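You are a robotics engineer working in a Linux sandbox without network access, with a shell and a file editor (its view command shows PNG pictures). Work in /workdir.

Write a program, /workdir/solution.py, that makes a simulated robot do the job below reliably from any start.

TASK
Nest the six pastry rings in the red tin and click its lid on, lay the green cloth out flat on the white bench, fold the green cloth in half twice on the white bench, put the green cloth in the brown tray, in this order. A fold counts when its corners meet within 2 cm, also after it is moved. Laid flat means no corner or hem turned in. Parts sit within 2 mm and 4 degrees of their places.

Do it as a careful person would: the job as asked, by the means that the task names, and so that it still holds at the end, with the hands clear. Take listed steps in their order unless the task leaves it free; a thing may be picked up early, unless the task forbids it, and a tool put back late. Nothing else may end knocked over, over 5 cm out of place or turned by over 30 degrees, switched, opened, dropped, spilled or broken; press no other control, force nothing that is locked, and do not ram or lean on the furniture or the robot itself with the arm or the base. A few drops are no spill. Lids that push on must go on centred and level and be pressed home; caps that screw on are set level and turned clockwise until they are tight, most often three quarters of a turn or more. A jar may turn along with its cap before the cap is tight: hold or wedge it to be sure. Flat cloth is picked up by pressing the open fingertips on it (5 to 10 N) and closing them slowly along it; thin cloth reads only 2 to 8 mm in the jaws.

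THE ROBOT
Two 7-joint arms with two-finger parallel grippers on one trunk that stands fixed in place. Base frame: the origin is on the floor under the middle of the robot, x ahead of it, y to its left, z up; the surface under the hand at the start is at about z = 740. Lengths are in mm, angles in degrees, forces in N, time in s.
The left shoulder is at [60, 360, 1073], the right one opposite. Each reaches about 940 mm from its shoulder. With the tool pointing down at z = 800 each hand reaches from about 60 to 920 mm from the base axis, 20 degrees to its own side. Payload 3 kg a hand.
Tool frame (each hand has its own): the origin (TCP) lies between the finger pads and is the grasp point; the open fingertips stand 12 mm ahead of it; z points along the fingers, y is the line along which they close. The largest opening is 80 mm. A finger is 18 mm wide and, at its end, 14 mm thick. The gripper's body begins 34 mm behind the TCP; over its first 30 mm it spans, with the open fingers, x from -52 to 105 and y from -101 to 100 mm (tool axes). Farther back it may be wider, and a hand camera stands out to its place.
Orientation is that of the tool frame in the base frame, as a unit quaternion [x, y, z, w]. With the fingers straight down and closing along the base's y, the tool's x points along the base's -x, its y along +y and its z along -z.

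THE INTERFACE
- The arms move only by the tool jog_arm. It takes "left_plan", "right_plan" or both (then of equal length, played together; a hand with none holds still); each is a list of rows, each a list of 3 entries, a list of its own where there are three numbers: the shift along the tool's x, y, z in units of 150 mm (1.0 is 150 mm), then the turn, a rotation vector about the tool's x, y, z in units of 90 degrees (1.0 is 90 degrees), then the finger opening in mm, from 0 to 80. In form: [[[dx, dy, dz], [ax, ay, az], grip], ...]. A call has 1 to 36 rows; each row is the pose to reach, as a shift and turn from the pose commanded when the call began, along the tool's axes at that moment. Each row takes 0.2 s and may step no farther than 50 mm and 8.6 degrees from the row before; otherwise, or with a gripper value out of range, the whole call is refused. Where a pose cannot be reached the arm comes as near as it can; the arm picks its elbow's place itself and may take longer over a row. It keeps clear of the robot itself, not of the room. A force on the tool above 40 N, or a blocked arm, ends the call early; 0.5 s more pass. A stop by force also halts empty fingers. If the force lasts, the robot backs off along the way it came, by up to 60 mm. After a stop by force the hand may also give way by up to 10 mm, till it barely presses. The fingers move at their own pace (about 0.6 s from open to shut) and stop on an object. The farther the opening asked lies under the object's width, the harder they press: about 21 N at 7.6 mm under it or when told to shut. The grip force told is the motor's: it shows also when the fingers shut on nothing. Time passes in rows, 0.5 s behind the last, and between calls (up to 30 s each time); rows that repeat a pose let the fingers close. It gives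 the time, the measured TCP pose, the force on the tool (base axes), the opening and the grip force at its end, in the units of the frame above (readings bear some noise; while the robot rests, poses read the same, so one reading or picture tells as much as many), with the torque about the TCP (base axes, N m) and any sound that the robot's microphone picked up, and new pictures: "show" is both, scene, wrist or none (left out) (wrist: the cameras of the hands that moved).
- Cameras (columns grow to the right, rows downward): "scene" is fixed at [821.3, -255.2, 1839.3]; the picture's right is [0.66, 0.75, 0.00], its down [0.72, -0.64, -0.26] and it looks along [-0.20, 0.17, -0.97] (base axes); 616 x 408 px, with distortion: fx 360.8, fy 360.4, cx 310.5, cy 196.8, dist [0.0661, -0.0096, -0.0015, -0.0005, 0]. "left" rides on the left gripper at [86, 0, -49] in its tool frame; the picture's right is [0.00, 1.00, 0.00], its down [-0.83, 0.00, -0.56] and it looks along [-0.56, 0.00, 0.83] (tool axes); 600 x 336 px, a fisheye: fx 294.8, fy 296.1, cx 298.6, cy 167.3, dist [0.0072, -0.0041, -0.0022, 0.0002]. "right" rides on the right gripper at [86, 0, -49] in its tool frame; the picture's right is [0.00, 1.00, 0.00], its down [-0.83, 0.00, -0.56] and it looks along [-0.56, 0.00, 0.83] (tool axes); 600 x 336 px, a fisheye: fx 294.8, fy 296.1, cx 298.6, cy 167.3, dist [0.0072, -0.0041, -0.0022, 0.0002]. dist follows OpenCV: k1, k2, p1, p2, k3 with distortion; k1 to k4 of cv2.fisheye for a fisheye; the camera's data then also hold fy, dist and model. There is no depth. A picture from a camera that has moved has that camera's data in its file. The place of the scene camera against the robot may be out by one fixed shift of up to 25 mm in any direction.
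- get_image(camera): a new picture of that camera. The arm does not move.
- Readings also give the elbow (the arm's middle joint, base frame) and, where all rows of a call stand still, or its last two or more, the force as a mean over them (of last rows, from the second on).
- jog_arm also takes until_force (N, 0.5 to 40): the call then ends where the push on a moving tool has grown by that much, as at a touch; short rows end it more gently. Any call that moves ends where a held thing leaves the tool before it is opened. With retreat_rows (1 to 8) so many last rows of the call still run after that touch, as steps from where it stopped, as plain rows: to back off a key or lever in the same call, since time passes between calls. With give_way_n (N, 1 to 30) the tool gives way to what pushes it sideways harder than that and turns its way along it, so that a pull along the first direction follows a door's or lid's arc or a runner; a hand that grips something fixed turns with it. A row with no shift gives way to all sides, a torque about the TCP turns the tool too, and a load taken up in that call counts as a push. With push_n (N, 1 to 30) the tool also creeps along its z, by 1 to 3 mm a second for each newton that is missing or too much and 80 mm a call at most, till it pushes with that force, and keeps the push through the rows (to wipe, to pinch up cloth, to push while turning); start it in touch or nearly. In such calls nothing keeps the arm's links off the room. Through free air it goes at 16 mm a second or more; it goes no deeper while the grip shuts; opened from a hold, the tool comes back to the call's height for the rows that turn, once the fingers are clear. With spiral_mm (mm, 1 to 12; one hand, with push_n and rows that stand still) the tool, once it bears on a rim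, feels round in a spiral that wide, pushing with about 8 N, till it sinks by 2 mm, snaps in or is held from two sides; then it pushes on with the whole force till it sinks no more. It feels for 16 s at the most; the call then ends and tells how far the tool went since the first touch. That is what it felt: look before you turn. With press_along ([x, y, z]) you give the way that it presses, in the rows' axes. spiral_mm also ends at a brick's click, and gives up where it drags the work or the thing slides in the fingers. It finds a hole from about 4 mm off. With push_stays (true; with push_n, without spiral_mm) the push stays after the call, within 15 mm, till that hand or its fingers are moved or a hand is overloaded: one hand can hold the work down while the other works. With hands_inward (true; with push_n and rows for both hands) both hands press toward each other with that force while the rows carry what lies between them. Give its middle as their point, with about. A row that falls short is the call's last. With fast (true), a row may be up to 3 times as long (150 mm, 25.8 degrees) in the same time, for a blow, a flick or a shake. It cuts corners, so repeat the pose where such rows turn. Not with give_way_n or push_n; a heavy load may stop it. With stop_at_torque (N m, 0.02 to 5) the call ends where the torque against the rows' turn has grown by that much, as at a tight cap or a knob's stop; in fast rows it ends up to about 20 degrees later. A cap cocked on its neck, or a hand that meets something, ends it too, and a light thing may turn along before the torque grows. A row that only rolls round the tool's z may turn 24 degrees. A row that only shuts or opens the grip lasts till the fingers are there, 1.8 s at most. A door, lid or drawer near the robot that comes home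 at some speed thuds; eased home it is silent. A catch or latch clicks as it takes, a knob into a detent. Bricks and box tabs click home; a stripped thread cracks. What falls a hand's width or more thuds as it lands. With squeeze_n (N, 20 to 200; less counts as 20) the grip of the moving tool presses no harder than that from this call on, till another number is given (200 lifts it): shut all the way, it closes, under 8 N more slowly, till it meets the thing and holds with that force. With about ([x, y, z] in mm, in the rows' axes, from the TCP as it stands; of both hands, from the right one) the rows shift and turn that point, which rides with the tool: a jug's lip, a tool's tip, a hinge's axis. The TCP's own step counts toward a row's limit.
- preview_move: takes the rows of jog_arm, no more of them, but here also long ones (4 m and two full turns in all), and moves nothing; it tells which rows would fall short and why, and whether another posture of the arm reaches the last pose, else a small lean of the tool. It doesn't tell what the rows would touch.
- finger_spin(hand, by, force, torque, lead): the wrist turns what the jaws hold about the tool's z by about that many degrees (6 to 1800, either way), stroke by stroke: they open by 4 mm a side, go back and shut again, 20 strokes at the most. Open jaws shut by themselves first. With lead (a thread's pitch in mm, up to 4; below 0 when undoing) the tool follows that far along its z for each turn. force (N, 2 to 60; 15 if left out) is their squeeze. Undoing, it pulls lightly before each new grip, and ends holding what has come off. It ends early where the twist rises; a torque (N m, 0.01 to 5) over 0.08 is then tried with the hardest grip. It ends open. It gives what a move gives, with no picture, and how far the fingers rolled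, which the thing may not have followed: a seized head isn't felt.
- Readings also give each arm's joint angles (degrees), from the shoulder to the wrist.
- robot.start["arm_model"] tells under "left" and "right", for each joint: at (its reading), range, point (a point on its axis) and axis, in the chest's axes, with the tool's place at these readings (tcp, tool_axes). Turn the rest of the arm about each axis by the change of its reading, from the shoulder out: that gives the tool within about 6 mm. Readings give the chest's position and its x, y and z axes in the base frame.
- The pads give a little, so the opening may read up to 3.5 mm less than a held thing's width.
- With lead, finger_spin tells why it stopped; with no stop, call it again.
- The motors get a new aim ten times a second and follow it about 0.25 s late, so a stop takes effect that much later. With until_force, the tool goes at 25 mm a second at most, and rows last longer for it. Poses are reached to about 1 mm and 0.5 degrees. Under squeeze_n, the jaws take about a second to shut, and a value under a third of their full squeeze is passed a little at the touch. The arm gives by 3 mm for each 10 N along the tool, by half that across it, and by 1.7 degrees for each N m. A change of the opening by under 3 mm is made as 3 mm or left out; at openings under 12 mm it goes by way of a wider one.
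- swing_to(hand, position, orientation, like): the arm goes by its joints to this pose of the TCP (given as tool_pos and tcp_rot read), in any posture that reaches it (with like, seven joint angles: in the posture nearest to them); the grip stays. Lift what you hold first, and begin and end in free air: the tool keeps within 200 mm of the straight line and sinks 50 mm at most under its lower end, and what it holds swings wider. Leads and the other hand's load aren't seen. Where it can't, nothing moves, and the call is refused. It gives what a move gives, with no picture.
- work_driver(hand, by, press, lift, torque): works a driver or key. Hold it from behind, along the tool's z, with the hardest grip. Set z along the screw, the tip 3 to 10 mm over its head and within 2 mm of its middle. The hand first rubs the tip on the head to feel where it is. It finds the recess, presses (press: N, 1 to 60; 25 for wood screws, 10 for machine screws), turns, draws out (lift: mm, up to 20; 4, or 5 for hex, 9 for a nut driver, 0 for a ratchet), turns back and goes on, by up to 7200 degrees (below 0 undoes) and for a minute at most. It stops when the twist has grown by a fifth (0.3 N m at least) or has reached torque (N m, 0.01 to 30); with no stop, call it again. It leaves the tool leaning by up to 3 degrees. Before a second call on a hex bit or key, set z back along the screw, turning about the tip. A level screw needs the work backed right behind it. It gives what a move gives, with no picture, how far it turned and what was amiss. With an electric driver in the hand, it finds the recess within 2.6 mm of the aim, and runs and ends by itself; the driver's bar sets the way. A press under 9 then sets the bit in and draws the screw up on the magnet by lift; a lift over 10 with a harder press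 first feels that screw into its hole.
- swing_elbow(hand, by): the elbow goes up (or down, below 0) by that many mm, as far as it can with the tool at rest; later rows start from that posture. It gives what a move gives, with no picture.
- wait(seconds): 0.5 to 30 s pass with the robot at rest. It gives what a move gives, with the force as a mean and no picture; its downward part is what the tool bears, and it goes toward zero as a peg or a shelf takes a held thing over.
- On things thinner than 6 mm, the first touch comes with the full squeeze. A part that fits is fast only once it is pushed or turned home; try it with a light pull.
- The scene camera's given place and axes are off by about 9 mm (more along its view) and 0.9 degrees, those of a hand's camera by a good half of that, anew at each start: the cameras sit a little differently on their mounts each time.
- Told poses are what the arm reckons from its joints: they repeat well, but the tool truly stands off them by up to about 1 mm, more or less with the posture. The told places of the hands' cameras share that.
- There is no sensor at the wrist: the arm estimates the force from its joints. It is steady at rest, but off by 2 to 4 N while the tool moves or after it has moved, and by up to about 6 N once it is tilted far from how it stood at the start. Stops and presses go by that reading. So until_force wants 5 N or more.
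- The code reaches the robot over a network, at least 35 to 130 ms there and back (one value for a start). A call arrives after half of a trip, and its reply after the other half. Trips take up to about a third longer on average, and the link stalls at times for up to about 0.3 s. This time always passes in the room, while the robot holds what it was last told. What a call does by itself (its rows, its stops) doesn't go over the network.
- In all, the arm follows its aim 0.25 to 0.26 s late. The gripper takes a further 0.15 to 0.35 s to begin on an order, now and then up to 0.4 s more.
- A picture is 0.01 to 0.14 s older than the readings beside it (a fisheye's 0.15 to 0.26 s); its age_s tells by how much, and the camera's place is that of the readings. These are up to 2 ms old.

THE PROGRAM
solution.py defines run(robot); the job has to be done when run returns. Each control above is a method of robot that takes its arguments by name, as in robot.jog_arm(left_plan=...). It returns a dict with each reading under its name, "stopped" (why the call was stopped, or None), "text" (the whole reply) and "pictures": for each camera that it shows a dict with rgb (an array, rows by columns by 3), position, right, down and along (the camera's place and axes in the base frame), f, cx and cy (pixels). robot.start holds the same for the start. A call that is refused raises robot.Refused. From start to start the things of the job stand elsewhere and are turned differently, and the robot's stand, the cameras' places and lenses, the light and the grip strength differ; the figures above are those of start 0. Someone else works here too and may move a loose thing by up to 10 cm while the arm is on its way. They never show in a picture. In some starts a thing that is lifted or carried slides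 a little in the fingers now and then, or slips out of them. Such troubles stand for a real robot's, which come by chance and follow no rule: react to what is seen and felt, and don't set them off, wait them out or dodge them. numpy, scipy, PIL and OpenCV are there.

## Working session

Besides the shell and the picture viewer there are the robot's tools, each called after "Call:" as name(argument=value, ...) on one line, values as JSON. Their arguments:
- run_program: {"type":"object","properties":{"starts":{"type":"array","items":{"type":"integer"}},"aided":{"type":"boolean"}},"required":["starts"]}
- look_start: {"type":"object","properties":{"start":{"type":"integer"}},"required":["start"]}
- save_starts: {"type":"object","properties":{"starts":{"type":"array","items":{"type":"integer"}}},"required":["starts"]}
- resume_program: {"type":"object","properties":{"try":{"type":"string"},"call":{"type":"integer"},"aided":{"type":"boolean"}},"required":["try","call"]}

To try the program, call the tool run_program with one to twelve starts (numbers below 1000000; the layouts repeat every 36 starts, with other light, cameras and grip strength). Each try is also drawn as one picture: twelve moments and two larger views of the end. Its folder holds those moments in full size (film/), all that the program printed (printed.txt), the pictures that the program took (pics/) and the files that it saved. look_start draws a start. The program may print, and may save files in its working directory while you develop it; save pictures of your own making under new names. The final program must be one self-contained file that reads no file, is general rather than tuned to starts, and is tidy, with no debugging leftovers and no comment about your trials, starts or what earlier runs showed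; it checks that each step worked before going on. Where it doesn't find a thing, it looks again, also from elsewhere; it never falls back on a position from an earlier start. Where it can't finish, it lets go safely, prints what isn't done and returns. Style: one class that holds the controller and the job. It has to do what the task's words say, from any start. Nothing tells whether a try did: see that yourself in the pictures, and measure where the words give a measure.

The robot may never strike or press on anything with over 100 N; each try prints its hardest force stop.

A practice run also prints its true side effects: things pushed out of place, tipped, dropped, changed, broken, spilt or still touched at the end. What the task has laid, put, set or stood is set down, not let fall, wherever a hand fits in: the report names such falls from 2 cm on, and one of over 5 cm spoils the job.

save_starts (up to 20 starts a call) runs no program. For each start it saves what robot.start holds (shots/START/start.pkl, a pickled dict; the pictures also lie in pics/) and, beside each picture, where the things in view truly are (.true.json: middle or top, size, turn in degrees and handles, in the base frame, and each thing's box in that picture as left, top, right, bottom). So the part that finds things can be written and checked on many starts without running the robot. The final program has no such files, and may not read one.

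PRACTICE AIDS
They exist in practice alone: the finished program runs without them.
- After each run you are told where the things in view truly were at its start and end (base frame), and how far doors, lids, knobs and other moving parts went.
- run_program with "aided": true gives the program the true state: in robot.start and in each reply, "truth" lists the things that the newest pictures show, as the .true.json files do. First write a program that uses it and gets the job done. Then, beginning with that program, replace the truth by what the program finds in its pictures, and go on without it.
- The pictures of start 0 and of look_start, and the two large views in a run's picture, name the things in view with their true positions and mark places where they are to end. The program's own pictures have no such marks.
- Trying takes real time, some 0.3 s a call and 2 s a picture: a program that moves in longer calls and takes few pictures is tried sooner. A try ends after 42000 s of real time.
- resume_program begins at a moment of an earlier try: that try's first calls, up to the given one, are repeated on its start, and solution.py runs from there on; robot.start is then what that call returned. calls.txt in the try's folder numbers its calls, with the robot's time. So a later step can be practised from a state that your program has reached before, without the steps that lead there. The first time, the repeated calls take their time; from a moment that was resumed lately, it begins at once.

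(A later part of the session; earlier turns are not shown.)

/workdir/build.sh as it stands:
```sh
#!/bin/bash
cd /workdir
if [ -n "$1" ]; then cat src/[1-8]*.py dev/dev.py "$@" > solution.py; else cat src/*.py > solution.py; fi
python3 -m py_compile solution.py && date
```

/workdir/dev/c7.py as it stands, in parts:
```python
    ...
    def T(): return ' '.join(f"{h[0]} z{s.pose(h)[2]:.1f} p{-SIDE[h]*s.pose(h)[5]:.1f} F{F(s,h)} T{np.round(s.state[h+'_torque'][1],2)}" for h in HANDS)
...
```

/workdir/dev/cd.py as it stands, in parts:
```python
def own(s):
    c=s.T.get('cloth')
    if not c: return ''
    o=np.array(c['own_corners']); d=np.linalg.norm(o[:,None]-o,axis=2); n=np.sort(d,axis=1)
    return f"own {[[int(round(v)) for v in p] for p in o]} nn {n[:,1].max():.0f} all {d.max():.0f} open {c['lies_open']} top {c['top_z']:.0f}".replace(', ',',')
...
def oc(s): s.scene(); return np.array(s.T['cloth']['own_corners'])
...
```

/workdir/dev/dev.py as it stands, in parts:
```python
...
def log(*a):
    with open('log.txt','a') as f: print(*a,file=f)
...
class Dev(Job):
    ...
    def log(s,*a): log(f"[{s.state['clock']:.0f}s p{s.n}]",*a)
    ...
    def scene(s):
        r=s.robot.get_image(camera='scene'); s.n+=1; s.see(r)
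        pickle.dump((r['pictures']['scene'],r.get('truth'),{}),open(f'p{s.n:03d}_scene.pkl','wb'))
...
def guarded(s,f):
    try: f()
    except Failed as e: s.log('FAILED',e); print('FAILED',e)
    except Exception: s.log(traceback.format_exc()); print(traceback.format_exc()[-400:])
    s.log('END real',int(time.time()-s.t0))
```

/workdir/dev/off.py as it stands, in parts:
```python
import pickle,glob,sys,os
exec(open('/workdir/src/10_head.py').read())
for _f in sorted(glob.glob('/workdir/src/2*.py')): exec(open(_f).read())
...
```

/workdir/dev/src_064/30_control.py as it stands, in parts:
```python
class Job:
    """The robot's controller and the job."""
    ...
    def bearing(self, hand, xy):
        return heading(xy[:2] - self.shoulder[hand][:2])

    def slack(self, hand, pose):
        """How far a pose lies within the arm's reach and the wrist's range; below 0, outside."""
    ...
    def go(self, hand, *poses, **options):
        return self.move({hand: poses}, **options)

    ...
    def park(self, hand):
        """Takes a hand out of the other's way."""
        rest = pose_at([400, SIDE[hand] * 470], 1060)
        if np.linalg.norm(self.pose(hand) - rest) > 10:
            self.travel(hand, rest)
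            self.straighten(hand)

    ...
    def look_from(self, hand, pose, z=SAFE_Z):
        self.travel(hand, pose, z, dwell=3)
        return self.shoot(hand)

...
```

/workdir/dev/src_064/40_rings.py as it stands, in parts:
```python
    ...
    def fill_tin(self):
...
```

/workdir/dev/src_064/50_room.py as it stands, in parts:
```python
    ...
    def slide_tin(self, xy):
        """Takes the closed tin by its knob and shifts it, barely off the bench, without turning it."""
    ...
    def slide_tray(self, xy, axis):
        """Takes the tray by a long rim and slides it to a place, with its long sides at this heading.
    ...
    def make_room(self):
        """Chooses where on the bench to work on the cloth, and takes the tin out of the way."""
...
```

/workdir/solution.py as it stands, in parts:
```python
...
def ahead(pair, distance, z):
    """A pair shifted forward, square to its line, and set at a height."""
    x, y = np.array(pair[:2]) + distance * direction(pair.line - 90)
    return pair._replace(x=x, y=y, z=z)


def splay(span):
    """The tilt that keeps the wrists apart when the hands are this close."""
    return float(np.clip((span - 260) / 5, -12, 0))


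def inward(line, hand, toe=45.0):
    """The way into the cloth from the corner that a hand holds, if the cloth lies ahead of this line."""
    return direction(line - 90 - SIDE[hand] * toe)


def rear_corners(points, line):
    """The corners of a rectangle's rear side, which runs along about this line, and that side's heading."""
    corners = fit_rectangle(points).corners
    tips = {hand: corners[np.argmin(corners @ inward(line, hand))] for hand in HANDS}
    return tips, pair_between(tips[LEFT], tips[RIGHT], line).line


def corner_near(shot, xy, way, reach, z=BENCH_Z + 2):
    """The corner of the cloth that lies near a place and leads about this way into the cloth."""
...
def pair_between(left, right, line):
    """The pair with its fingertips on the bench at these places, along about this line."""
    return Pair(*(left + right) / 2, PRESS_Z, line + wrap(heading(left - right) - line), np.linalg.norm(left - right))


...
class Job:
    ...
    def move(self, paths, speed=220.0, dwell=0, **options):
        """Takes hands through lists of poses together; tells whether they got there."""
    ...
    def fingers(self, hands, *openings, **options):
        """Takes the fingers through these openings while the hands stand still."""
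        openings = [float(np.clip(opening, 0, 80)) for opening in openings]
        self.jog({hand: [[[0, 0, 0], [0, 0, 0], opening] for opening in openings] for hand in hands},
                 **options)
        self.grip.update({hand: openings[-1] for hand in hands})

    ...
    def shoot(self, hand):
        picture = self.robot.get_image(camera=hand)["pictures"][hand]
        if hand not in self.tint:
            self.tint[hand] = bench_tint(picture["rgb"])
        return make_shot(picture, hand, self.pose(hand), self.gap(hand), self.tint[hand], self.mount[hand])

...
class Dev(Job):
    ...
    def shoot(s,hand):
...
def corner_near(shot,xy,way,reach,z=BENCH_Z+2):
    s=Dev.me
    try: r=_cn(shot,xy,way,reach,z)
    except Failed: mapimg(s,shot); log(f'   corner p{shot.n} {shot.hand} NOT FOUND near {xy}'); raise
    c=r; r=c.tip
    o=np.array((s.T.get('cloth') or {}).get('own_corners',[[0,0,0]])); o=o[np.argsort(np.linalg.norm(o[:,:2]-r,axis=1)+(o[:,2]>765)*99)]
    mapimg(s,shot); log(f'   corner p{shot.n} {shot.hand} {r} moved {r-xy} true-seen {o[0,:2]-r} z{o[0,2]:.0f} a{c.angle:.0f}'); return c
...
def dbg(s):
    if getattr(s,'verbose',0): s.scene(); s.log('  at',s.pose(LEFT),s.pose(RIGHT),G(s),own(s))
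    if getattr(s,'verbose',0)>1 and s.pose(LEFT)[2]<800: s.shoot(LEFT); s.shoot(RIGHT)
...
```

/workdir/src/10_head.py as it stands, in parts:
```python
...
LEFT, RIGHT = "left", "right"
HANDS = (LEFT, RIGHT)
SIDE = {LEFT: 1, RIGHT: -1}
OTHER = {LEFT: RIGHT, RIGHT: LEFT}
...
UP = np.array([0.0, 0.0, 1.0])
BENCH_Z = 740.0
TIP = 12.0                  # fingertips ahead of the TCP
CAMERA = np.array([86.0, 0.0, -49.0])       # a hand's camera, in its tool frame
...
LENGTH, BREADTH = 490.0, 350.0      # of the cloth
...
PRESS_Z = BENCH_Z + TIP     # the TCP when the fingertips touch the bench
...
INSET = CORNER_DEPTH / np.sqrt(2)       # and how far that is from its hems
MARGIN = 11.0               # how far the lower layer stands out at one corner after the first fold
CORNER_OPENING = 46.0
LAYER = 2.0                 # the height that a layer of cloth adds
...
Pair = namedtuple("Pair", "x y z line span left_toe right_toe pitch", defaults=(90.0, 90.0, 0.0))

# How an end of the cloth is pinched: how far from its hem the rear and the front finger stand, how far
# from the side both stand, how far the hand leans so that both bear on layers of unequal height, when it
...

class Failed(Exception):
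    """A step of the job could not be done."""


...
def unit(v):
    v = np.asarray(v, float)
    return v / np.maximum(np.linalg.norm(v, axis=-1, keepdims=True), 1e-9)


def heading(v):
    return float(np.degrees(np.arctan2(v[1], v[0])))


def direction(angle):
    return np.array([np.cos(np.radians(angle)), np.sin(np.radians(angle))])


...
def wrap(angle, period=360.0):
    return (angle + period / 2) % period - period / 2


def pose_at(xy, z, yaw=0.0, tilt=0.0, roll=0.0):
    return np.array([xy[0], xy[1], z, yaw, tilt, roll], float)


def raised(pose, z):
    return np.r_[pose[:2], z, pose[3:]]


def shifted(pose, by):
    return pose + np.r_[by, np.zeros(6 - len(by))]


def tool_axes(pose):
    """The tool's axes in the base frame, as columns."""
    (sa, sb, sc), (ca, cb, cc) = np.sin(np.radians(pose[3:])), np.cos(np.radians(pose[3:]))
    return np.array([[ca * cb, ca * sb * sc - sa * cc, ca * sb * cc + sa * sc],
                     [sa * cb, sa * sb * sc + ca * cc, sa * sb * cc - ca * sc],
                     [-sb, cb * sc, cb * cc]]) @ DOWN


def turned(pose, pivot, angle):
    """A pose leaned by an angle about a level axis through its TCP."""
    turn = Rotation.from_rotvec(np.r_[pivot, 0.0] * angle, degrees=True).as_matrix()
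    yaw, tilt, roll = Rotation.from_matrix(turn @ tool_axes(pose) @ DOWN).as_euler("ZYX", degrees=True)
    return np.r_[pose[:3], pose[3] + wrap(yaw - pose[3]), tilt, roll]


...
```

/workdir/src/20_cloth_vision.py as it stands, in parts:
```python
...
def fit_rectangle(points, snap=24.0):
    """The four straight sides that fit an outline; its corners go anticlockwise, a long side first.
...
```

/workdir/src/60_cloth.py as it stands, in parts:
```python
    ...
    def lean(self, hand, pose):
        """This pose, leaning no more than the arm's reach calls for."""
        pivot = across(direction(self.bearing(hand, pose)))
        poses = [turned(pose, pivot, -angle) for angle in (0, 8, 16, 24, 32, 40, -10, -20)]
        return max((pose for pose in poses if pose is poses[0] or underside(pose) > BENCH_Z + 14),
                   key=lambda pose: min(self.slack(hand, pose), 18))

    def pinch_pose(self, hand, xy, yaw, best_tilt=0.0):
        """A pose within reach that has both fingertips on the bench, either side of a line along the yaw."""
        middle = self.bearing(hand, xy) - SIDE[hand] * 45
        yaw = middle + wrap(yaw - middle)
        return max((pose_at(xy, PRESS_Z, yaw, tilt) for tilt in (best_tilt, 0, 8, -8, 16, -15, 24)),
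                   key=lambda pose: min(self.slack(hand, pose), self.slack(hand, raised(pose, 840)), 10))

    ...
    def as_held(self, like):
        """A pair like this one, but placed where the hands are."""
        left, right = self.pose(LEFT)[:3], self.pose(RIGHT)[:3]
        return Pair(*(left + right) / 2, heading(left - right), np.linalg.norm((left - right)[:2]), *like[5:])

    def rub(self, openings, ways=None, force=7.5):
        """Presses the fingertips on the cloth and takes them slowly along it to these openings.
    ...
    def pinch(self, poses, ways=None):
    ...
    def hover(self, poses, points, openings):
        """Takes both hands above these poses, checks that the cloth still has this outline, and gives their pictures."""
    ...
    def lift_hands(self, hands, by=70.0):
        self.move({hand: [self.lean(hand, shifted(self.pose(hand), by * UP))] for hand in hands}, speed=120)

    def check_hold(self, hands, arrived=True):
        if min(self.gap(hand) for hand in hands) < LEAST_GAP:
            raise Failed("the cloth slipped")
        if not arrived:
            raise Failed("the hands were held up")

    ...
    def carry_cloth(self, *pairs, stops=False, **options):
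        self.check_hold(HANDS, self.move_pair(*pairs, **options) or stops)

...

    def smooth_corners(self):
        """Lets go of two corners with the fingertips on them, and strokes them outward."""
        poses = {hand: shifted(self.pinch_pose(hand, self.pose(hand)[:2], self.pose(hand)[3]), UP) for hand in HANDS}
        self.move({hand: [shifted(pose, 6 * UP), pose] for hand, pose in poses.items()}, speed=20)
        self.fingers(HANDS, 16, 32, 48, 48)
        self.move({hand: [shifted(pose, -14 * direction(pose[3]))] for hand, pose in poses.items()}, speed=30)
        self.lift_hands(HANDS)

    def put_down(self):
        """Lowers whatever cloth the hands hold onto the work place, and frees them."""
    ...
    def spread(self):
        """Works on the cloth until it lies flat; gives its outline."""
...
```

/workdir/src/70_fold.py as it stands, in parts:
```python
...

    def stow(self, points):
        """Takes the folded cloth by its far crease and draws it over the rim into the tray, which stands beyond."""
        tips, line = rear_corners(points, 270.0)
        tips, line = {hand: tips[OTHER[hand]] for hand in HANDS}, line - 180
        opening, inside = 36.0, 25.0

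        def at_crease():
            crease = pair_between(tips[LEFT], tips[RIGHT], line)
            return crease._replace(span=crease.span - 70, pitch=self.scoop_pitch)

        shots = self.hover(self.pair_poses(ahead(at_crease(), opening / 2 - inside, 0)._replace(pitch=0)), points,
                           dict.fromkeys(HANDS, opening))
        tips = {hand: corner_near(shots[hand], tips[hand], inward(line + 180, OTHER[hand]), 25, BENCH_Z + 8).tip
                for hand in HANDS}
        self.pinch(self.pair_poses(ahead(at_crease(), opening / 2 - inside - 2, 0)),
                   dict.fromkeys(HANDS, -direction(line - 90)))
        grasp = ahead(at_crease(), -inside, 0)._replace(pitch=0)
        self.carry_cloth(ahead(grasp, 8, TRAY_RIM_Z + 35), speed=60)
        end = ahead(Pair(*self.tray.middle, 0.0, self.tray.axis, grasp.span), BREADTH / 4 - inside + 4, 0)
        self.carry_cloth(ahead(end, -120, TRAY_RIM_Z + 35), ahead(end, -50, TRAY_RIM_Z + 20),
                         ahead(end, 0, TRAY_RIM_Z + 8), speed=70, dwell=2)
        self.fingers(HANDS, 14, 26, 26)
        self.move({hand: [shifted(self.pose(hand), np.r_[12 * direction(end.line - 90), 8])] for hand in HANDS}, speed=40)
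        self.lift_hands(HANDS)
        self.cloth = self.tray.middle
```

```bash
cd /workdir && sed -n '/folding and stowing the cloth/,/def stow/p' runs/059_start27/solution.py; sed -n '/def smooth_corners/,/def put_down/p;/def rub/,/def touch_down/p' runs/059_start27/solution.py; cat runs/059_start27/log.txt | cut -c1-260 | head -50
```

```text
    # ------------------------------------------------------------ folding and stowing the cloth

    def take_end(self, points, line, depths, opening):
        """Pinches the corners at the rear end of the cloth, each so far from its tip; gives the pair."""
        tips, line = rear_corners(points, line)

        def poses():
            return {hand: self.pinch_pose(hand, tips[hand] + depths[hand] * inward(line, hand),
                                          heading(inward(line, hand))) for hand in HANDS}

        shots = self.hover(poses(), points, opening)
        tips = {hand: corner_near(shots[hand], tips[hand], inward(line, hand), 20) for hand in HANDS}
        self.pinch(poses())
        grasp = self.as_held(Pair(0, 0, 0, line, 0, toe=45))
        self.carry_cloth(ahead(grasp, 15, PRESS_Z + 60)._replace(span=grasp.span - 5), speed=100)
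        return grasp

    def lower_corners(self, tips, line, reach, z):
        return {hand: corner_near(self.shoot(hand), tips[hand], inward(line, hand), reach, z) for hand in HANDS}

    def drape(self, hem, length, layers, offsets):
        """Hangs the cloth from its held end, lays the other end down at a place and brings the held one onto it.

        The held corners stay the same side up throughout, so that they come to lie flat.  Each hand
        ends at an offset, forward and to the left, from the corner under it.
        """
        hang, half, z = length - 42, length / 2, BENCH_Z + layers * LAYER
        self.carry_cloth(ahead(hem, -90, BENCH_Z + hang + 45), speed=170, dwell=5)
        self.carry_cloth(ahead(hem, -90, BENCH_Z + hang + 24), ahead(hem, 73, BENCH_Z + hang - 42),
                         ahead(hem, half + 10, BENCH_Z + half - 21), speed=120, dwell=3)
        axes = np.array([direction(hem.line - 90), direction(hem.line)])
        tips = {hand: hem[:2] + SIDE[hand] * (hem.span / 2 + INSET) * axes[1] for hand in HANDS}

        def before_end(distance, height, toe=45):
            end = pair_between(*(tips[hand] + offsets[hand] @ axes for hand in HANDS), hem.line)
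            return ahead(end, distance, z + TIP + height)._replace(span=hem.span, toe=toe)

        tips = self.lower_corners(tips, hem.line, 60, z)
        run = half - np.mean([offsets[hand][0] for hand in HANDS]) / 2 - INSET / 2
        self.carry_cloth(before_end(run, run - 6, 90), before_end(run / 2, run / 2 + 6, 70), before_end(25, 33),
                         speed=100, dwell=3)
        tips = self.lower_corners(tips, hem.line, 30, z)
        self.carry_cloth(before_end(0, 10), speed=50, dwell=1)
        self.cloth = np.array(ahead(hem, half / 2, 0)[:2])
        self.smooth_corners(2 * layers - 1, self.stroke)

    def fold_first(self, points):
        """Folds the flat cloth by its left end, and lays it aslant so that both hands can take it again.

        At the corner that is taken next, the lower layer is left a margin to be pinched by.
        """
        grasp = self.take_end(points, 0.0, {LEFT: CORNER_DEPTH, RIGHT: CORNER_DEPTH}, PINCH_OPENING)
        hem = Pair(max(self.near_edge + 142, 560), min(self.left_edge - 330, 230), 0.0, 45.0, grasp.span - 5)
        self.drape(hem, LENGTH, 1, {LEFT: np.array([INSET, MARGIN - INSET]),
                                    RIGHT: np.array([INSET + MARGIN, MARGIN + INSET])})

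    def fold_second(self, points):
        """Folds the halved cloth by its nearer end, and lays it with its crease away from the robot."""
        grasp = self.take_end(points, 135.0, {LEFT: CORNER_DEPTH, RIGHT: 27.0}, 50.0)
        hem = Pair(max(self.near_edge + 18, 400), 0.0, 0.0, 90.0, grasp.span - 5)
        self.drape(hem, BREADTH, 2, {LEFT: np.array([INSET - 4, 4 - INSET]), RIGHT: np.array([INSET - 4, INSET])})


import pickle, time, traceback
np.set_printoptions(precision=1, suppress=True, linewidth=220)
def log(*a):
    with open('log.txt','a') as f: print(*a,file=f)
def tname(n): return n.replace(' pastry ring','').replace('red tin lid','lid').replace('red tin','tin').replace('green cloth','cloth')
class Dev(Job):
    n=0
    def __init__(s,robot):
        super().__init__(robot); s.T={}; s.see(robot.start); s.t0=time.time()
    def see(s,r):
        for t in r.get('truth') or []: s.T[tname(t['name'])]=t
    def log(s,*a): log(f"[{s.state['clock']:.0f}s p{s.n}]",*a)
    def jog(s,plans,**o):
        super().jog(plans,**o)
        for l in s.state['text'].split('\n'):
            if not l.startswith(('left_','right_','chest','clock','left joints allow','right joints allow','stops so far')) and 'as much as was asked' not in l: s.log('  !',l[:200])
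    def shoot(s,hand):
        real=s.robot.get_image; box={}
        class P:
            def get_image(_,camera):
                box['r']=real(camera=camera); return box['r']
        rob=s.robot; s.robot=P()
        try: shot=super().shoot(hand)
        finally: s.robot=rob
        s.n+=1; s.see(box['r']); shot.n=s.n
        pickle.dump((box['r']['pictures'][hand],box['r'].get('truth'),dict(hand=hand,pose=shot.pose,gap=s.gap(hand),tint=s.tint[hand],mount=s.mount[hand])),open(f'p{s.n:03d}_{hand}.pkl','wb'))
        return shot
    def scene(s):
        r=s.robot.get_image(camera='scene'); s.n+=1; s.see(r)
        pickle.dump((r['pictures']['scene'],r.get('truth'),{}),open(f'p{s.n:03d}_scene.pkl','wb'))
def traced(name,show=lambda s,a,r:''):
    f=getattr(Job,name)
    def g(s,*a,**k):
        try: r=f(s,*a,**k)
        except Failed as e:
            s.log(name,'FAILED',e); raise
        s.log(name,*[x for x in a if isinstance(x,str)],show(s,a,r)); return r
    setattr(Dev,name,g)
def guarded(s,f):
    try: f()
    except Failed as e: s.log('FAILED',e); print('FAILED',e)
    except Exception: s.log(traceback.format_exc()); print(traceback.format_exc()[-400:])
    s.log('END real',int(time.time()-s.t0))
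def own(s):
    c=s.T.get('cloth')
    if not c: return ''
    o=np.array(c['own_corners']); d=np.linalg.norm(o[:,None]-o,axis=2); n=np.sort(d,axis=1)
    return f"own {[[int(round(v)) for v in p] for p in o]} nn {n[:,1].max():.0f} all {d.max():.0f} open {c['lies_open']} top {c['top_z']:.0f}".replace(', ',',')
def mapimg(s,shot,points=None):
    rgb=pickle.load(open(f'p{shot.n:03d}_{shot.hand}.pkl','rb'))[0]['rgb']
    im=map_of(shot,np.ascontiguousarray(rgb[...,::-1]))
    if points is not None:
        for c in find_corners(points): cv2.circle(im,tuple(int(v) for v in to_cells(c.tip)),4,(0,255,255),1)
    for p in (s.T.get('cloth') or {}).get('own_corners',[]): cv2.drawMarker(im,tuple(int(v) for v in to_cells(p)),(0,0,255),cv2.MARKER_CROSS,5,1)
    cv2.imwrite(f'm{shot.n:03d}.jpg',im[:400,130:650][::-1,::-1])
_shoot=Dev.shoot
def shoot(s,hand):
    s.last=_shoot(s,hand); return s.last
Dev.shoot=shoot
def rs(r): return f"mid {r.middle} ax {r.axis:.0f} L {r.lengths} B {r.breadths} rough {r.rough:.0f} blunt {r.blunt:.0f}"
def see_show(s,a,r):
    r=r[0]
    mapimg(s,s.last,r)
    if r is None: return 'none'
    return f"area {area(r)/1e3:.0f} "+' '.join(f"({c.tip[0]:.0f},{c.tip[1]:.0f} a{c.angle:.0f} b{c.blunt:.0f})" for c in find_corners(r))+'\n      '+rs(fit_rectangle(r))+'\n      '+own(s)
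traced('cloth_outline',see_show)
def G(s): return f"gaps {s.gap(LEFT)} {s.gap(RIGHT)}"
def F(s,h): return np.array(s.state[h+'_contact_force'])
_jog=Dev.jog
def jog(s,plans,**o):
    _jog(s,plans,**o)
    if 'push_n' in o and 'press_along' not in o and list(plans.values())[0][-1][2]==0: s.log('pinch',*[f"{x} {s.pose(x)} Fz {F(s,x)[2]:.0f} gap {s.gap(x)}" for x in plans])
Dev.jog=jog
traced('stretch',lambda s,a,r:f"{r:.0f} {G(s)} F {F(s,LEFT)} {F(s,RIGHT)}")
traced('trail',lambda s,a,r:f"{a[1]:.0f} gap {s.gap(a[0])}")
traced('lay',lambda s,a,r:f"{G(s)} {s.pose(LEFT)} {s.pose(RIGHT)}")
traced('slide_tin',lambda s,a,r:f"{s.places['tin']}")
traced('find_tray',lambda s,a,r:rs(s.tray)+f" true {s.T.get('brown tray',{}).get('centre')}")
traced('make_room',lambda s,a,r:f"work {s.work} near {s.near_edge:.0f} left {s.left_edge:.0f}")
traced('choose_edge',lambda s,a,r:'none' if r is None else f"{r.corners[LEFT].tip} {r.corners[RIGHT].tip} way {r.way} flaw {r.flaw:.0f} over {r.overhang:.0f}")
for _n in ('put_down','lay_by_diagonal','lay_by_edge','take_anywhere','fold_first','fold_second','slide_tray','spread'): traced(_n)
_seam=seam_contrast
def seam_contrast(shot,start,along):
    r=_seam(shot,start,along); log(f'   seam p{shot.n} {start} {heading(along):.0f} {r:.3f}'); return r
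MOUNTS={27:([4.58,-3.06,6.69,.52,-.66,.04,.32],[-2.85,-2.75,8.06,-.21,.23,-.01,.33]),11:([.93,1.96,-12.39,-.07,.4,-.62,.09],[4.05,3.38,.16,-.43,.86,.04,.12])}
def resumed(robot,st=None,mount=None):
    s=Dev(robot); s.scene()
    s.mount={h:np.array(m,float) for h,m in zip(HANDS,mount or MOUNTS[st])}
    for h in HANDS: s.grip[h]=80. if s.gap(h)>12 else 0.
    b=s.T['white bench']['top']; s.near_edge=b[0]-340; s.left_edge=b[1]+610
    t=s.T.get('tin') or s.T['lid']; s.places={'tin':np.r_[t['centre'][:2],BENCH_Z]}; s.places['lid']=s.places['tin']; s.nested=[*RINGS,'lid']
    c=np.array(s.T['brown tray']['centre'][:2] if 'brown tray' in s.T else s.T['shift tray']['top'][:2]); s.tray_home=(np.array([b[0]-140,b[1]-400.]),0.)
    s.tray=SimpleNamespace(middle=c,axis=0.,corners=c+np.array([[-160,-125],[160,-125],[160,125],[-160,125.]]))
    s.work=np.array([max(s.near_edge+190,600),max(b[1]+70,20)],float); s.cloth=np.array(s.T['cloth']['centre'][:2])
    return s
_carry=Job.move_pair
def move_pair(s,*a,**k):
    r=_carry(s,*a,**k)
    if getattr(s,'verbose',0): s.scene(); s.log('  carry',np.array(a[-1][:5]),G(s),own(s))
    return r
Job.move_pair=move_pair
def J(s): return ' '.join(str([int(q) for q in s.state[h+'_joint angles']]).replace(' ','') for h in HANDS)
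_cn=corner_near
def corner_near(shot,xy,way,reach,z=BENCH_Z+3):
    s=Dev.me
    try: r=_cn(shot,xy,way,reach,z)
    except Failed: mapimg(s,shot); log(f'   corner p{shot.n} {shot.hand} NOT FOUND near {xy}'); raise
    o=np.array((s.T.get('cloth') or {}).get('own_corners',[[0,0,0]])); o=o[np.argsort(np.linalg.norm(o[:,:2]-r,axis=1)+(o[:,2]>765)*99)]
    mapimg(s,shot); log(f'   corner p{shot.n} {shot.hand} {r} moved {r-xy} true-seen {o[0,:2]-r} z{o[0,2]:.0f}'); return r
_init=Dev.__init__
def init(s,robot): _init(s,robot); Dev.me=s; s.stroke=8.
Dev.__init__=init
def rel(s,line):
    o=oc(s); f=direction(line-90); l=direction(line); d=np.linalg.norm(o[:,None]-o,axis=2)
    return f"(v,u,z) {[[round((q-o[0])[:2]@f),round((q-o[0])[:2]@l),round(q[2])] for q in o]} nn {np.sort(d,axis=1)[:,1].max():.0f} all {d.max():.0f}".replace(', ',',')
def side_views(s,xy,yaws,hand=LEFT):
    s.grip[hand]=80.
    for yaw in yaws:
        p=pose_at(np.array(xy)-25*direction(yaw),795,yaw); s.look_from(hand,p,z=800)
def oc(s): s.scene(); return np.array(s.T['cloth']['own_corners'])
def exp(s):
    pts=s.see_cloth(); s.verbose=1
    s.fold_first(pts)
    pts=s.see_cloth(); s.log('MARK fold1',rel(s,45))
    s.fold_second(pts)
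    pts=s.see_cloth(); s.log('MARK fold2',rel(s,90))
def run(robot):
    s=resumed(robot,27); guarded(s,lambda:exp(s))
    def rub(self, hands, opening, toward=None, push=7.5):
        """Presses the fingertips on the cloth and takes them slowly along it to an opening.

        Given a level direction, the hands follow so that the fingers on that side stay where they are.
        """
        def plan(hand):
            now = min(self.gap(hand), 80)
            gaps = [self.grip[hand]] * 3 + [*np.linspace(now, opening, count), opening, opening]
            way = np.r_[(0, 0) if toward is None else toward, 0] @ tool_axes(self.pose(hand)) / 300
            return [[(way * (max(now, 4) - max(before, 4))).tolist(), [0, 0, 0], float(gap)]
                    for before, gap in zip([now] * 4 + gaps[3:], gaps)]

        for _ in range(4):
            count = 2 + int(max(abs(self.gap(hand) - opening) for hand in hands) / (9 if toward is None else 4))
            self.jog({hand: plan(hand) for hand in hands}, push_n=push)
            if not self.state["stopped"]:
                break
            self.grip.update({hand: min(self.gap(hand), 80) for hand in hands})
        self.grip.update({hand: opening for hand in hands})

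    def touch_down(self, poses):
    def smooth_corners(self, under=0, stroke=14.0):
        """Lets go of two corners with the fingertips on them, and strokes them outward.

        So many more layers lie under the fingers.
        """
        poses = {hand: shifted(self.pinch_pose(hand, self.pose(hand)[:2], self.pose(hand)[3]), (1 + under * LAYER) * UP)
                 for hand in HANDS}
        self.move({hand: [shifted(pose, 6 * UP), pose] for hand, pose in poses.items()}, speed=20)
        self.fingers(HANDS, 16, 32, 48, 48)
        self.move({hand: [shifted(pose, -stroke * direction(pose[3]))] for hand, pose in poses.items()}, speed=30)
        self.lift_hands(HANDS)

    def sweep_off(self, end, way, by):
        """Lets go of a held edge; the trailing fingers lay it over as the hands go on."""
        self.fingers(HANDS, 14, 26, 26)
        onward = np.r_[way * by * direction(end.line - 90), 4.0]
        self.move({hand: [shifted(self.pose(hand), onward)] for hand in HANDS}, speed=60)
        self.lift_hands(HANDS)
        aside = 50 * direction(end.line)
        self.move({hand: [self.lean(hand, shifted(self.pose(hand), SIDE[hand] * aside))] for hand in HANDS})

    def put_down(self):
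[705s p2] cloth_outline area 172 (409,-182 a94 b1) (759,-191 a95 b4) (769,301 a86 b4) (417,304 a95 b2)
      mid [588.4  58. ] ax 89 L [491.6 486.1] B [351.9 349.7] rough 7 blunt 4
      own [[762,-187,743],[411,-181,750],[416,306,746],[769,301,744]] nn 353 all 602 open 0.98 top 750
   corner p3 left [770.7 299.8] moved [ 1.9 -0.8] true-seen [-1.7  1.2] z744
   corner p4 right [417.1 303.8] moved [ 0.2 -0.4] true-seen [-1.1  2.2] z746
[729s p4] pinch left [ 745.7  276.2  755.  -135.6    0.    -0.1] Fz 8 gap 2.4 right [445.  279.6 754.5 -45.7  -0.    0.8] Fz 7 gap 2.2
[732s p5]   carry [595.2 262.9 812.   -0.6 295.7] gaps 2.4 2.0 own [[763,-177,743],[410,-171,747],[426,299,802],[755,282,811]] nn 353 all 586 open 0.9 top 811
[738s p6]   carry [ 496.4  293.6 1233.    45.   295.7] gaps 2.4 2.0 own [[610,442,788],[391,170,778],[376,173,1201],[615,418,1236]] nn 349 all 567 open 0.08 top 1236
[744s p7]   carry [740.3  49.7 964.   45.  295.7] gaps 2.4 2.0 own [[669,389,743],[420,141,741],[619,-65,932],[858,177,967]] nn 351 all 494 open 0.61 top 967
   corner p8 left [685.5 376.1] moved [ 3.9 24.5] true-seen [-16.5  12.9] z743
   corner p9 right [423.7 141.3] moved [-14.7  32.8] true-seen [-3.7 -0.3] z741
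[749s p10]   carry [598.2 226.6 788.   43.1 295.7] gaps 2.4 2.0 own [[667,390,743],[421,139,741],[458,130,762],[702,354,791]] nn 69 all 357 open 0.52 top 791
   corner p11 left [668.2 390.8] moved [-17.2  14.7] true-seen [-1.2 -0.8] z743
   corner p12 right [422.7 138.9] moved [-1.  -2.3] true-seen [-1.7  0.1] z741
[751s p13]   carry [572.  251.  765.   47.5 295.7] gaps 2.4 2.0 own [[660,396,743],[421,139,741],[443,140,743],[665,384,768]] nn 28 all 351 open 0.5 top 768
[767s p13] fold_first 
[775s p14] cloth_outline area 89 (429,138 a96 b2) (608,-26 a89 b4) (845,246 a84 b5) (673,401 a100 b6)
      mid [638.6 189.7] ax 48 L [360.3 358.5] B [231.4 243.1] rough 11 blunt 4
      own [[660,401,742],[424,137,741],[440,137,747],[668,397,752]] nn 17 all 357 open 0.51 top 756
[777s p15] cloth_outline area 89 (608,-26 a88 b4) (850,246 a83 b4) (672,401 a100 b5) (428,137 a93 b3)
      mid [639.6 189.3] ax 48 L [364.3 359.8] B [235.4 243. ] rough 11 blunt 4
      own [[660,401,742],[424,137,741],[440,137,747],[668,397,752]] nn 17 all 357 open 0.51 top 756
[777s p16] MARK fold1 (v,u,z) [[0,0,742],[20,-354,741],[31,-342,747],[8,3,752]] nn 17 all 357
   corner p17 left [426.  137.4] moved [-1.8  0.7] true-seen [-2.  -0.4] z741
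   corner p18 right [605.7 -25.3] moved [-2.3  1.1] true-seen [-165.7  162.3] z747
[796s p18] pinch left [461.3 136.6 755.5   2.6  -0.7  -0.4] Fz 9 gap 2.6 right [603.1   4.9 754.6  93.   -0.3   0.3] Fz 8 gap 7.9
[797s p19]   carry [542.4  81.7 812.  137.1 188.5] gaps 2.6 7.5 own [[649,391,742],[421,123,741],[451,147,809],[659,388,749]] nn 78 all 356 open 0.48 top 810
[803s p20]   carry [ 310.     0.  1093.    90.   188.5] gaps 2.4 2.6 own [[274,-5,682],[312,-180,865],[311,117,1095],[306,124,784]] nn 311 all 432 open 0.12 top 1095
[808s p21]   carry [585.    0.  894.   90.  188.5] gaps 2.4 2.6 own [[277,-55,668],[458,-193,741],[586,116,894],[389,123,741]] nn 250 all 419 open 0.42 top 897
   corner p22 left [378.4 125.4] moved [-21.6   7.1] true-seen [10.6 -2.4] z741
   corner p23 right NOT FOUND near [ 400.  -118.3]
[808s p23] fold_second FAILED a corner of the cloth is not where it should be
[808s p23] FAILED a corner of the cloth is not where it should be
[808s p23] END real 551
```

```bash
cd /workdir && for r in 067 069 072; do echo == $r; cut -c1-330 runs/${r}_start27/log.txt | tail -n 12; done; grep -n "  at " runs/066_start27/log.txt | tail -n 5 | cut -c1-330
```

```text
== 067
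[815s p2]   at [453.2  93.8 762.1] [ 446.6 -107.1  763.5] gaps 3.5 3.5 own [[385,117,743],[442,110,744],[453,104,757],[394,120,741]] nn 18 all 71 open 0.26 top 777
[825s p4]   at [441.2  92.2 758.4] [ 434.1 -105.8  759. ] gaps 31.5 28.2 own [[387,117,741],[419,106,743],[425,107,748],[396,121,741]] nn 10 all 40 open 0.26 top 771
[825s p4] [441.2  92.2 758.4 -92.1 -11.2   0.4] [ 434.1 -105.8  759.    87.8  -11.3    1.5] [-0.09, 0.19, 0.07] [0.08, 0.22, 0.05]
[829s p5]   at [425.1  92.4 758.1] [ 421.9 -105.4  759.4] gaps 63.6 55.0 own [[387,116,742],[419,106,746],[424,106,749],[397,120,741]] nn 11 all 39 open 0.26 top 772
[829s p5] [425.1  92.4 758.1 -92.  -11.2   0.5] [ 421.9 -105.4  759.4   87.4  -11.     1.6] [-0.27, -0.08, 0.19] [0.04, -0.12, 0.06]
[831s p8] MARK (v,u,z) [[0,0,741],[32,-10,746],[35,-10,750],[10,4,741]] nn 11 all 37
[831s p10] END real 95
== 069
[817s p1] [453.   92.9 761.9 -92.3 -11.2   0.5] [ 446.7 -107.2  763.5   87.6  -11.3    0.8]
[823s p2]   at [426.3  91.6 757.7] [ 420.7 -104.1  757.8] gaps 64.5 59.0 own [[377,118,745],[390,108,742],[407,110,746],[388,122,741]] nn 18 all 31 open 0.27 top 772
[823s p2] [426.3  91.6 757.7 -92.3 -11.2   1. ] [ 420.7 -104.1  757.8   87.9  -11.3   -0.5] [ 4.4 -0.2 16.1] [ 3.2 -1.  16.3]
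[825s p3] MARK (v,u,z) [[0,0,742],[13,-10,745],[26,-9,752],[12,4,741]] nn 15 all 29
[825s p5] END real 58
== 072
[817s p1] l z762.0 p0.1 F[0.4 1.9 0.6] T0.4 r z763.5 p0.4 F[1.2 1.1 5. ] T0.24
[819s p1]   ! stopped in row 6 (left hand): the force on the tool passed its limit at 52 N (the readings are from after the stop); the commanded pose is now the measured one
[819s p1] pinch left [454.3  90.6 758.5 -92.6 -11.1   0.7] Fz 4 gap 3.5 right [ 447.1 -105.3  759.2   87.7  -11.    -0.1] Fz 5 gap 3.5
[819s p2] l z758.5 p-0.7 F[0.5 0.  4.4] T0.4 r z759.2 p-0.1 F[ 0.2 -0.1  5.3] T0.01 (v,u,z) [[0,0,743],[55,-10,745],[67,-16,754],[9,3,741]] nn 16 all 70
[822s p3] l z757.6 p-1.8 F[ 4.5  1.6 23.5] T0.17 r z757.6 p-1.3 F[ 4.7 -1.9 23.2] T-0.36 own [[390,116,741],[431,105,742],[443,103,749],[401,120,741]] nn 14 all 55 open 0.26 top 772
[825s p4] l z757.6 p-1.5 F[ 8.8  2.2 25.9] T0.39 r z757.3 p-1.5 F[ 6.7 -2.5 25.1] T-0.36 own [[385,116,746],[407,104,742],[419,105,749],[396,120,741]] nn 14 all 36 open 0.25 top 771
[829s p5] l z757.7 p-1.1 F[ 7.2  1.  24.1] T0.59 r z756.9 p-1.6 F[ 3.3 -1.3 24.5] T-0.54 own [[372,117,747],[385,105,742],[405,109,744],[383,120,741]] nn 20 all 34 open 0.26 top 771
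[831s p6] MARK (v,u,z) [[0,0,741],[13,-11,745],[27,-7,751],[11,4,741]] nn 16 all 30
[831s p8] END real 80
8:[798s p6]   at [484.6 169.6 756.6] [637.2  32.2 755.8] gaps 3.7 4.2 own [[657,398,742],[465,174,741],[477,176,751],[665,395,752]] nn 16 all 298 open 0.45 top 771
13:[813s p12]   at [459.4  92.7 784.8] [ 460.5 -114.1  783.6] gaps 3.5 3.5 own [[385,117,744],[454,109,758],[459,103,779],[394,119,741]] nn 22 all 83 open 0.27 top 800
16:[815s p16]   at [453.2  93.6 762.1] [ 446.7 -107.2  763.4] gaps 3.5 3.5 own [[385,117,743],[442,110,744],[452,104,756],[394,120,741]] nn 17 all 69 open 0.26 top 777
17:[820s p18]   at [425.6  92.5 758.4] [ 420.8 -104.6  757.4] gaps 62.3 55.0 own [[348,115,743],[383,109,742],[399,111,745],[357,119,741]] nn 16 all 51 open 0.26 top 771
18:[822s p20]   at [374.2  95.6 761.4] [ 370.8 -104.2  761.6] gaps 62.7 55.0 own [[347,120,741],[375,111,747],[372,115,755],[357,124,741]] nn 11 all 30 open 0.26 top 773
```

```bash
cd /workdir && cp -r src dev/src_072 && grep -n "^MARGIN\|^PINCH_OPENING" runs/059_start27/solution.py && python3 - <<'EOF'
import re
p='src/10_head.py'; t=open(p).read()
a=t.index('# How an end of the cloth is pinched'); b=t.index('class Failed')
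t=t[:a]+'''# How a corner is held for a fold: how far the hand is turned toward the other, its opening, how far it
# stands from the side, and, to take the cloth and to let go, how far from the hem and how far it leans.
Grip = namedtuple("Grip", "toe opening side taking leaving")
ONE_LAYER = Grip(45, CORNER_OPENING, INSET, (INSET, 0.0), (INSET, 0.0))
OPEN_SIDE = Grip(90, 57.0, 22, (41.5, -1.5), (68, 0.0))
CREASE_SIDE = Grip(90, 55.0, 15, (42.5, 0.0), (68, 0.3))


'''+t[b:]
open(p,'w').write(t)

p='src/70_fold.py'; t=open(p).read()
b=t.index('    def stow(')
t='''
    # ------------------------------------------------------------ folding and stowing the cloth

    def end_poses(self, tips, line, grips, taking):
        """Poses on the bench at the corners of an end: open to take it, or shut to lay it there."""
        tilt, poses = splay(np.linalg.norm(tips[LEFT] - tips[RIGHT]) - 30), {}
        for hand, grip in grips.items():
            inside, pitch = grip.taking if taking else grip.leaving
            xy = tips[hand] + inside * direction(line - 90) + grip.side * inward(line, hand, 90)
            pose = turned(self.pinch_pose(hand, xy, heading(inward(line, hand, grip.toe)), tilt), direction(line), pitch)
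            poses[hand] = shifted(pose, TIP * (UP + tool_axes(pose)[:, 2]) * [-1, -1, 0])
        return poses

    def take_end(self, points, line, grips, ways=None):
        """Pinches the rear end of the cloth at both corners and lifts it a little."""
        tips, line = rear_corners(points, line)
        shots = self.hover(self.end_poses(tips, line, grips, True), points, {hand: grips[hand].opening for hand in HANDS})
        tips = {hand: corner_near(shots[hand], tips[hand], inward(line, hand), 25).tip for hand in HANDS}
        line = pair_between(tips[LEFT], tips[RIGHT], line).line
        self.pinch(self.end_poses(tips, line, grips, True), ways and dict.fromkeys(HANDS, direction(line - 90)))
        grasp = self.as_held(Pair(0, 0, 0, line, 0, grips[LEFT].toe, grips[RIGHT].toe))
        grasp = grasp._replace(span=grasp.span - (0 if ways else 5))
        self.carry_cloth(ahead(grasp, 15, PRESS_Z + 60), speed=100)
        return grasp

    def drape(self, hem, length, grips, shifts, guide):
        """Hangs the cloth from its held end, lays the other end down at a place and brings the held one over it.

        The held corners stay the same side up throughout, so that they come to lie flat.  Each is
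        shifted, forward and to the left, against the corner under it.  The guide's corner counts most.
        """
        inside, half = grips[guide].leaving[0], length / 2
        hang = length - (42 if grips[guide].toe < 90 else inside - 8)
        self.carry_cloth(ahead(hem, -75, BENCH_Z + hang + 45), speed=170, dwell=5)
        self.carry_cloth(ahead(hem, -75, BENCH_Z + hang + 23), ahead(hem, 90, BENCH_Z + hang - 44),
                         ahead(hem, half + 20, BENCH_Z + hang - half + 30), speed=120, dwell=3)
        tips = {hand: hem[:2] - (hem.span / 2 + grips[hand].side) * inward(hem.line, hand, 90) for hand in HANDS}

        def seen(hand, reach):
            return corner_near(self.shoot(hand), tips[hand], inward(hem.line, hand), reach, BENCH_Z + 3).tip

        def approach(*steps, **options):
            line = pair_between(tips[LEFT], tips[RIGHT], hem.line).line
            axes = np.array([direction(line - 90), direction(line)])
            poses = self.end_poses({hand: tips[hand] + shifts[hand] @ axes for hand in HANDS}, line, grips, False)
            apart = (poses[OTHER[guide]] - poses[guide])[:2]
            poses[OTHER[guide]][:2] = poses[guide][:2] + unit(apart) * min(np.linalg.norm(apart), hem.span + 1)
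            paths = {hand: [shifted(pose, np.r_[distance * axes[0], height, SIDE[hand] * (grips[hand].toe - 90) * share])
                            for distance, height, share in steps] for hand, pose in poses.items()}
            self.check_hold(HANDS, self.move({hand: [self.lean(hand, pose) if pose[2] > 810 else pose for pose in path]
                                              for hand, path in paths.items()}, **options))
            self.dbg()
            return axes[0]

        error, run = seen(guide, 70) - tips[guide], half - inside - 5
        tips = {hand: tips[hand] + error for hand in HANDS}
        approach((run, run + 5, 1), (run / 2, run / 2 + 12, 0.5), (15, 38, 0), speed=100, dwell=3)
        tips = {hand: seen(hand, 35) for hand in HANDS}
        approach((2, 26, 0), (0, 13, 0), speed=50, dwell=1)
        self.cloth = np.array(ahead(hem, half / 2, 0)[:2])
        return approach((0, 10, 0), dwell=1)

    def fold_first(self, points):
        """Folds the flat cloth by its left end, and lays it aslant so that both hands can take it again.

        At the end that is taken next, the lower layer is left a margin for a finger to stand on.
        """
        grips = dict.fromkeys(HANDS, ONE_LAYER)
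        grasp = self.take_end(points, 0.0, grips)
        hem = grasp._replace(x=max(self.near_edge + 142, 560), y=min(self.left_edge - 330, 230), line=45.0)
        self.drape(hem, LENGTH, grips, {LEFT: [2, MARGIN], RIGHT: [9, MARGIN]}, RIGHT)
        self.smooth_corners(LAYER, 8)

    def fold_second(self, points):
        """Folds the halved cloth by its nearer end, and lays it with its crease away from the robot."""
        grips = {LEFT: OPEN_SIDE, RIGHT: CREASE_SIDE}
        grasp = self.take_end(points, 135.0, grips, True)
        hem = grasp._replace(x=max(self.near_edge + 45, 420), y=0.0, line=90.0)
        forward = self.drape(hem, BREADTH, grips, {LEFT: [-19, 16], RIGHT: [-12, 16]}, LEFT)
        for force in (6, 15):
            self.fingers(HANDS, 0, 0, 0, 0, push_n=force)
        self.dbg()
        self.rub({hand: grip.opening + 4 for hand, grip in grips.items()}, dict.fromkeys(HANDS, forward), 25)
        self.dbg()
        self.lift_hands(HANDS, 40)
        self.dbg()
        self.lift_hands(HANDS, 40)

'''+t[b:].replace('self.scoop_pitch','11.0')
open(p,'w').write(t)

p='src/60_cloth.py'; t=open(p).read()
t=t.replace('''    def smooth_corners(self):
        """Lets go of two corners with the fingertips on them, and strokes them outward."""
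        poses = {hand: shifted(self.pinch_pose(hand, self.pose(hand)[:2], self.pose(hand)[3]), UP) for hand in HANDS}
''','''    def smooth_corners(self, under=0.0, stroke=14.0):
        """Lets go of two corners, with so much cloth under them, and strokes them outward."""
        poses = {hand: shifted(self.pinch_pose(hand, self.pose(hand)[:2], self.pose(hand)[3]), (1 + under) * UP)
                 for hand in HANDS}
''').replace("shifted(pose, -14 * direction(pose[3]))","shifted(pose, -stroke * direction(pose[3]))")
open(p,'w').write(t)
EOF
sed -n '165,172p;186,218p;266,272p;350,366p' src/40_rings.py; grep -n "own\|MARK" runs/066_start27/log.txt | cut -c1-250 | sed -n '4,14p'
```

```text
37:PINCH_OPENING = 46.0
40:MARGIN = 9.0                # how far the lower layer stands out at one corner after the first fold
        raise Failed(f"no hand can grasp the {label(name)}")

    def tin_hand(self):
        """The left hand if it can work at the tin, else the right."""
        able = any(self.best_grasp(LEFT, "lid", self.seat("lid"), tilt)[1] is not None for tilt in TILTS)
        return LEFT if able else RIGHT

    def free_spot(self, name):

    def pick_up(self, name):
        """Takes a ring or the lid; gives the plan for it."""
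        for _ in range(5):
            plan = self.plan_transfer(name)
            hand, pick = plan.hand, plan.pick
            self.park(OTHER[hand])
            self.grip[hand] = min(width(name) + 12, 80.0)
            shot = self.look_from(hand, self.close_view(hand, pick), z=840)
            off = self.locate(shot, name)
            if off is None:
                self.find_again(name)
            elif not self.notice_moves(shot, name) and off < 8:
                break
        else:
            raise Failed(f"the {label(name)} is not where it was seen")
        pick[:2] = self.places[name][:2]
        self.go(hand, shifted(pick, 45 * UP), shifted(pick, 22 * UP), speed=150)
        self.grasp(hand, name, pick, self.places[name])
        return plan

    def grasp(self, hand, name, pose, foot):
        """Goes down to a pose and grips the thing whose foot is there."""
        if not self.go(hand, shifted(pose, -self.off_centre[hand] * tool_axes(pose)[:, 1]), until_force=8):
            raise Failed(f"the fingers met something on the way to the {label(name)}")
        self.fingers([hand], 0)
        if abs(self.gap(hand) - width(name) + 0.5) > 3.5:
            raise Failed(f"the grasp of the {label(name)} missed")
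        pose = self.pose(hand)
        self.load[hand] = name
        self.hold = (foot - pose[:3]) @ tool_axes(pose)
        self.hold[1] = self.off_centre[hand]

        raise Failed(f"the {label(name)} could not be brought over the tin")

    def release(self, hand):
        self.fingers([hand], self.gap(hand) + 11)
        self.load[hand] = None
        self.go(hand, shifted(self.pose(hand), 40 * UP), speed=150)


    def put_aside(self, hand):
        """Frees a hand: what it holds is set down on a free spot."""
        name = self.load[hand]
        if name is not None and name not in self.nested and self.gap(hand) > width(name) - 5:
            pose = self.pose(hand)
            spot = self.free_spot(name)
            yaw = pose[3] + self.bearing(hand, spot) - self.bearing(hand, pose)
            try:
                self.set_down(hand, pose_at(spot, BENCH_Z + hold_height(name), yaw, *pose[4:]))
            except Failed:
                pass
        if self.load[hand] is not None:
            if name not in self.nested:
                self.places[name] = np.r_[self.pose(hand)[:2], BENCH_Z]
            self.release(hand)

10:[805s p9]   carry [ 340.     0.  1079.    90.   205.9] gaps 3.5 3.5 own [[332,116,765],[334,119,1052],[339,114,1074],[352,114,770]] nn 23 all 309 open 0.05 top 1094
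11:[809s p10]   carry [600.    0.  894.   90.  205.9] gaps 3.5 3.5 own [[381,116,745],[595,119,868],[600,114,889],[390,119,741]] nn 22 all 262 open 0.32 top 910
13:[813s p12]   at [459.4  92.7 784.8] [ 460.5 -114.1  783.6] gaps 3.5 3.5 own [[385,117,744],[454,109,758],[459,103,779],[394,119,741]] nn 22 all 83 open 0.27 top 800
16:[815s p16]   at [453.2  93.6 762.1] [ 446.7 -107.2  763.4] gaps 3.5 3.5 own [[385,117,743],[442,110,744],[452,104,756],[394,120,741]] nn 17 all 69 open 0.26 top 777
17:[820s p18]   at [425.6  92.5 758.4] [ 420.8 -104.6  757.4] gaps 62.3 55.0 own [[348,115,743],[383,109,742],[399,111,745],[357,119,741]] nn 16 all 51 open 0.26 top 771
18:[822s p20]   at [374.2  95.6 761.4] [ 370.8 -104.2  761.6] gaps 62.7 55.0 own [[347,120,741],[375,111,747],[372,115,755],[357,124,741]] nn 11 all 30 open 0.26 top 773
22:      own [[347,120,741],[375,112,747],[372,116,753],[357,124,741]] nn 11 all 30 open 0.26 top 775
23:[833s p23] MARK fold2 (v,u,z) [[0,0,741],[28,-8,747],[25,-4,753],[10,4,741]] nn 11 all 30
```

```bash
cd /workdir && cat > dev/f1.py <<'EOF'
def corner_views(s,tag,hand,tip,yaw0,views):
    s.park(OTHER[hand]); s.grip[hand]=80.; ns=[]
    for dy,tilt,z,d in views:
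        yaw=yaw0+dy; m=s.bearing(hand,tip)-SIDE[hand]*45; yaw=m+wrap(yaw-m)
        p=pose_at(tip,z,yaw,tilt); p[:2]-=(tool_axes(p)@CAMERA)[:2]+d*direction(yaw)
        if s.slack(hand,p)<5: ns.append(0); continue
        ns.append(s.look_from(hand,p,z=805).n)
    s.go(hand,s.lean(hand,raised(s.pose(hand),860)))
    s.log('VIEWS',tag,hand,ns,tip,round(yaw0))
def rel2(s,line):
    o=oc(s); f=direction(line-90); l=direction(line); d=np.linalg.norm(o[:,None]-o,axis=2)
    k=[[round((q-o[0])[:2]@f),round((q-o[0])[:2]@l),round(q[2])] for q in o]
    return f"{k} nn {np.sort(d,axis=1)[:,1].max():.0f} all {d.max():.0f} top {s.T['cloth']['top_z']:.0f}".replace(', ',',')
def mark(s,*a):
    s.log('MARK',*a); print(f"[{s.state['clock']:.0f}]",*a)
V1=[(0,-15,795,85),(0,25,815,10)]
V2=[(0,-15,797,85),(45,-15,797,85),(-45,-15,797,85),(0,25,815,10)]
def attempt(s):
    pts=s.spread(); s.scene(); mark(s,'flat',own(s))
    s.verbose=1; s.fold_first(pts); s.verbose=0
    pts=s.see_cloth(); mark(s,'fold1',rel2(s,45))
    tips,line=rear_corners(pts,45)
    for h in HANDS: corner_views(s,'f1'+h[0],LEFT,tips[h],heading(inward(line,h)),V1)
    o=oc(s); d=np.linalg.norm(o[:,None]-o,axis=2)
    if np.sort(d,axis=1)[:,1].max()>30: raise Failed('fold 1 is off')
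    pts=s.see_cloth(); s.verbose=1; s.fold_second(pts); s.verbose=0
    pts=s.see_cloth(); mark(s,'fold2',rel2(s,90))
    tips,line=rear_corners(pts,90)
    corner_views(s,'f2',LEFT,tips[LEFT],heading(inward(line,LEFT)),V2)
    return pts
def finish(s,pts):
    far=np.sort(pts[:,0])[-40:].mean()
    s.slide_tray(np.array([far+155,fit_rectangle(pts).middle[1]]),90)
    s.stow(s.see_cloth()); mark(s,'stowed',rel2(s,90))
    s.slide_tray(*s.tray_home); s.slide_tin(s.tin_home); mark(s,'home',rel2(s,0))
def exp(s):
    s.fill_tin(); s.tin_home=s.places['tin'][:2]; s.log('MOUNT',[np.round(s.mount[h],2).tolist() for h in HANDS]); s.make_room()
    for _ in range(2):
        try: pts=attempt(s); break
        except Failed as e: s.verbose=0; mark(s,'failed',e); s.put_down()
    else: return
    finish(s,pts)
def run(robot):
    s=Dev(robot); guarded(s,lambda:exp(s))
EOF
sed -i 's/    for _ in range(20):\n            points = self.see_cloth/XX/' src/60_cloth.py
python3 - <<'EOF'
p='/workdir/dev/cd.py'; t=open(p).read()
t+='''
_see=Job.see_cloth
def see_cloth(s,*a,**k):
    if s.state['clock']>getattr(s,'limit',1500): raise RuntimeError('dev time limit')
    return _see(s,*a,**k)
Job.see_cloth=see_cloth
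'''
open(p,'w').write(t)
EOF
./build.sh dev/cd.py dev/f1.py
```

```text
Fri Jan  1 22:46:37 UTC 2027
```

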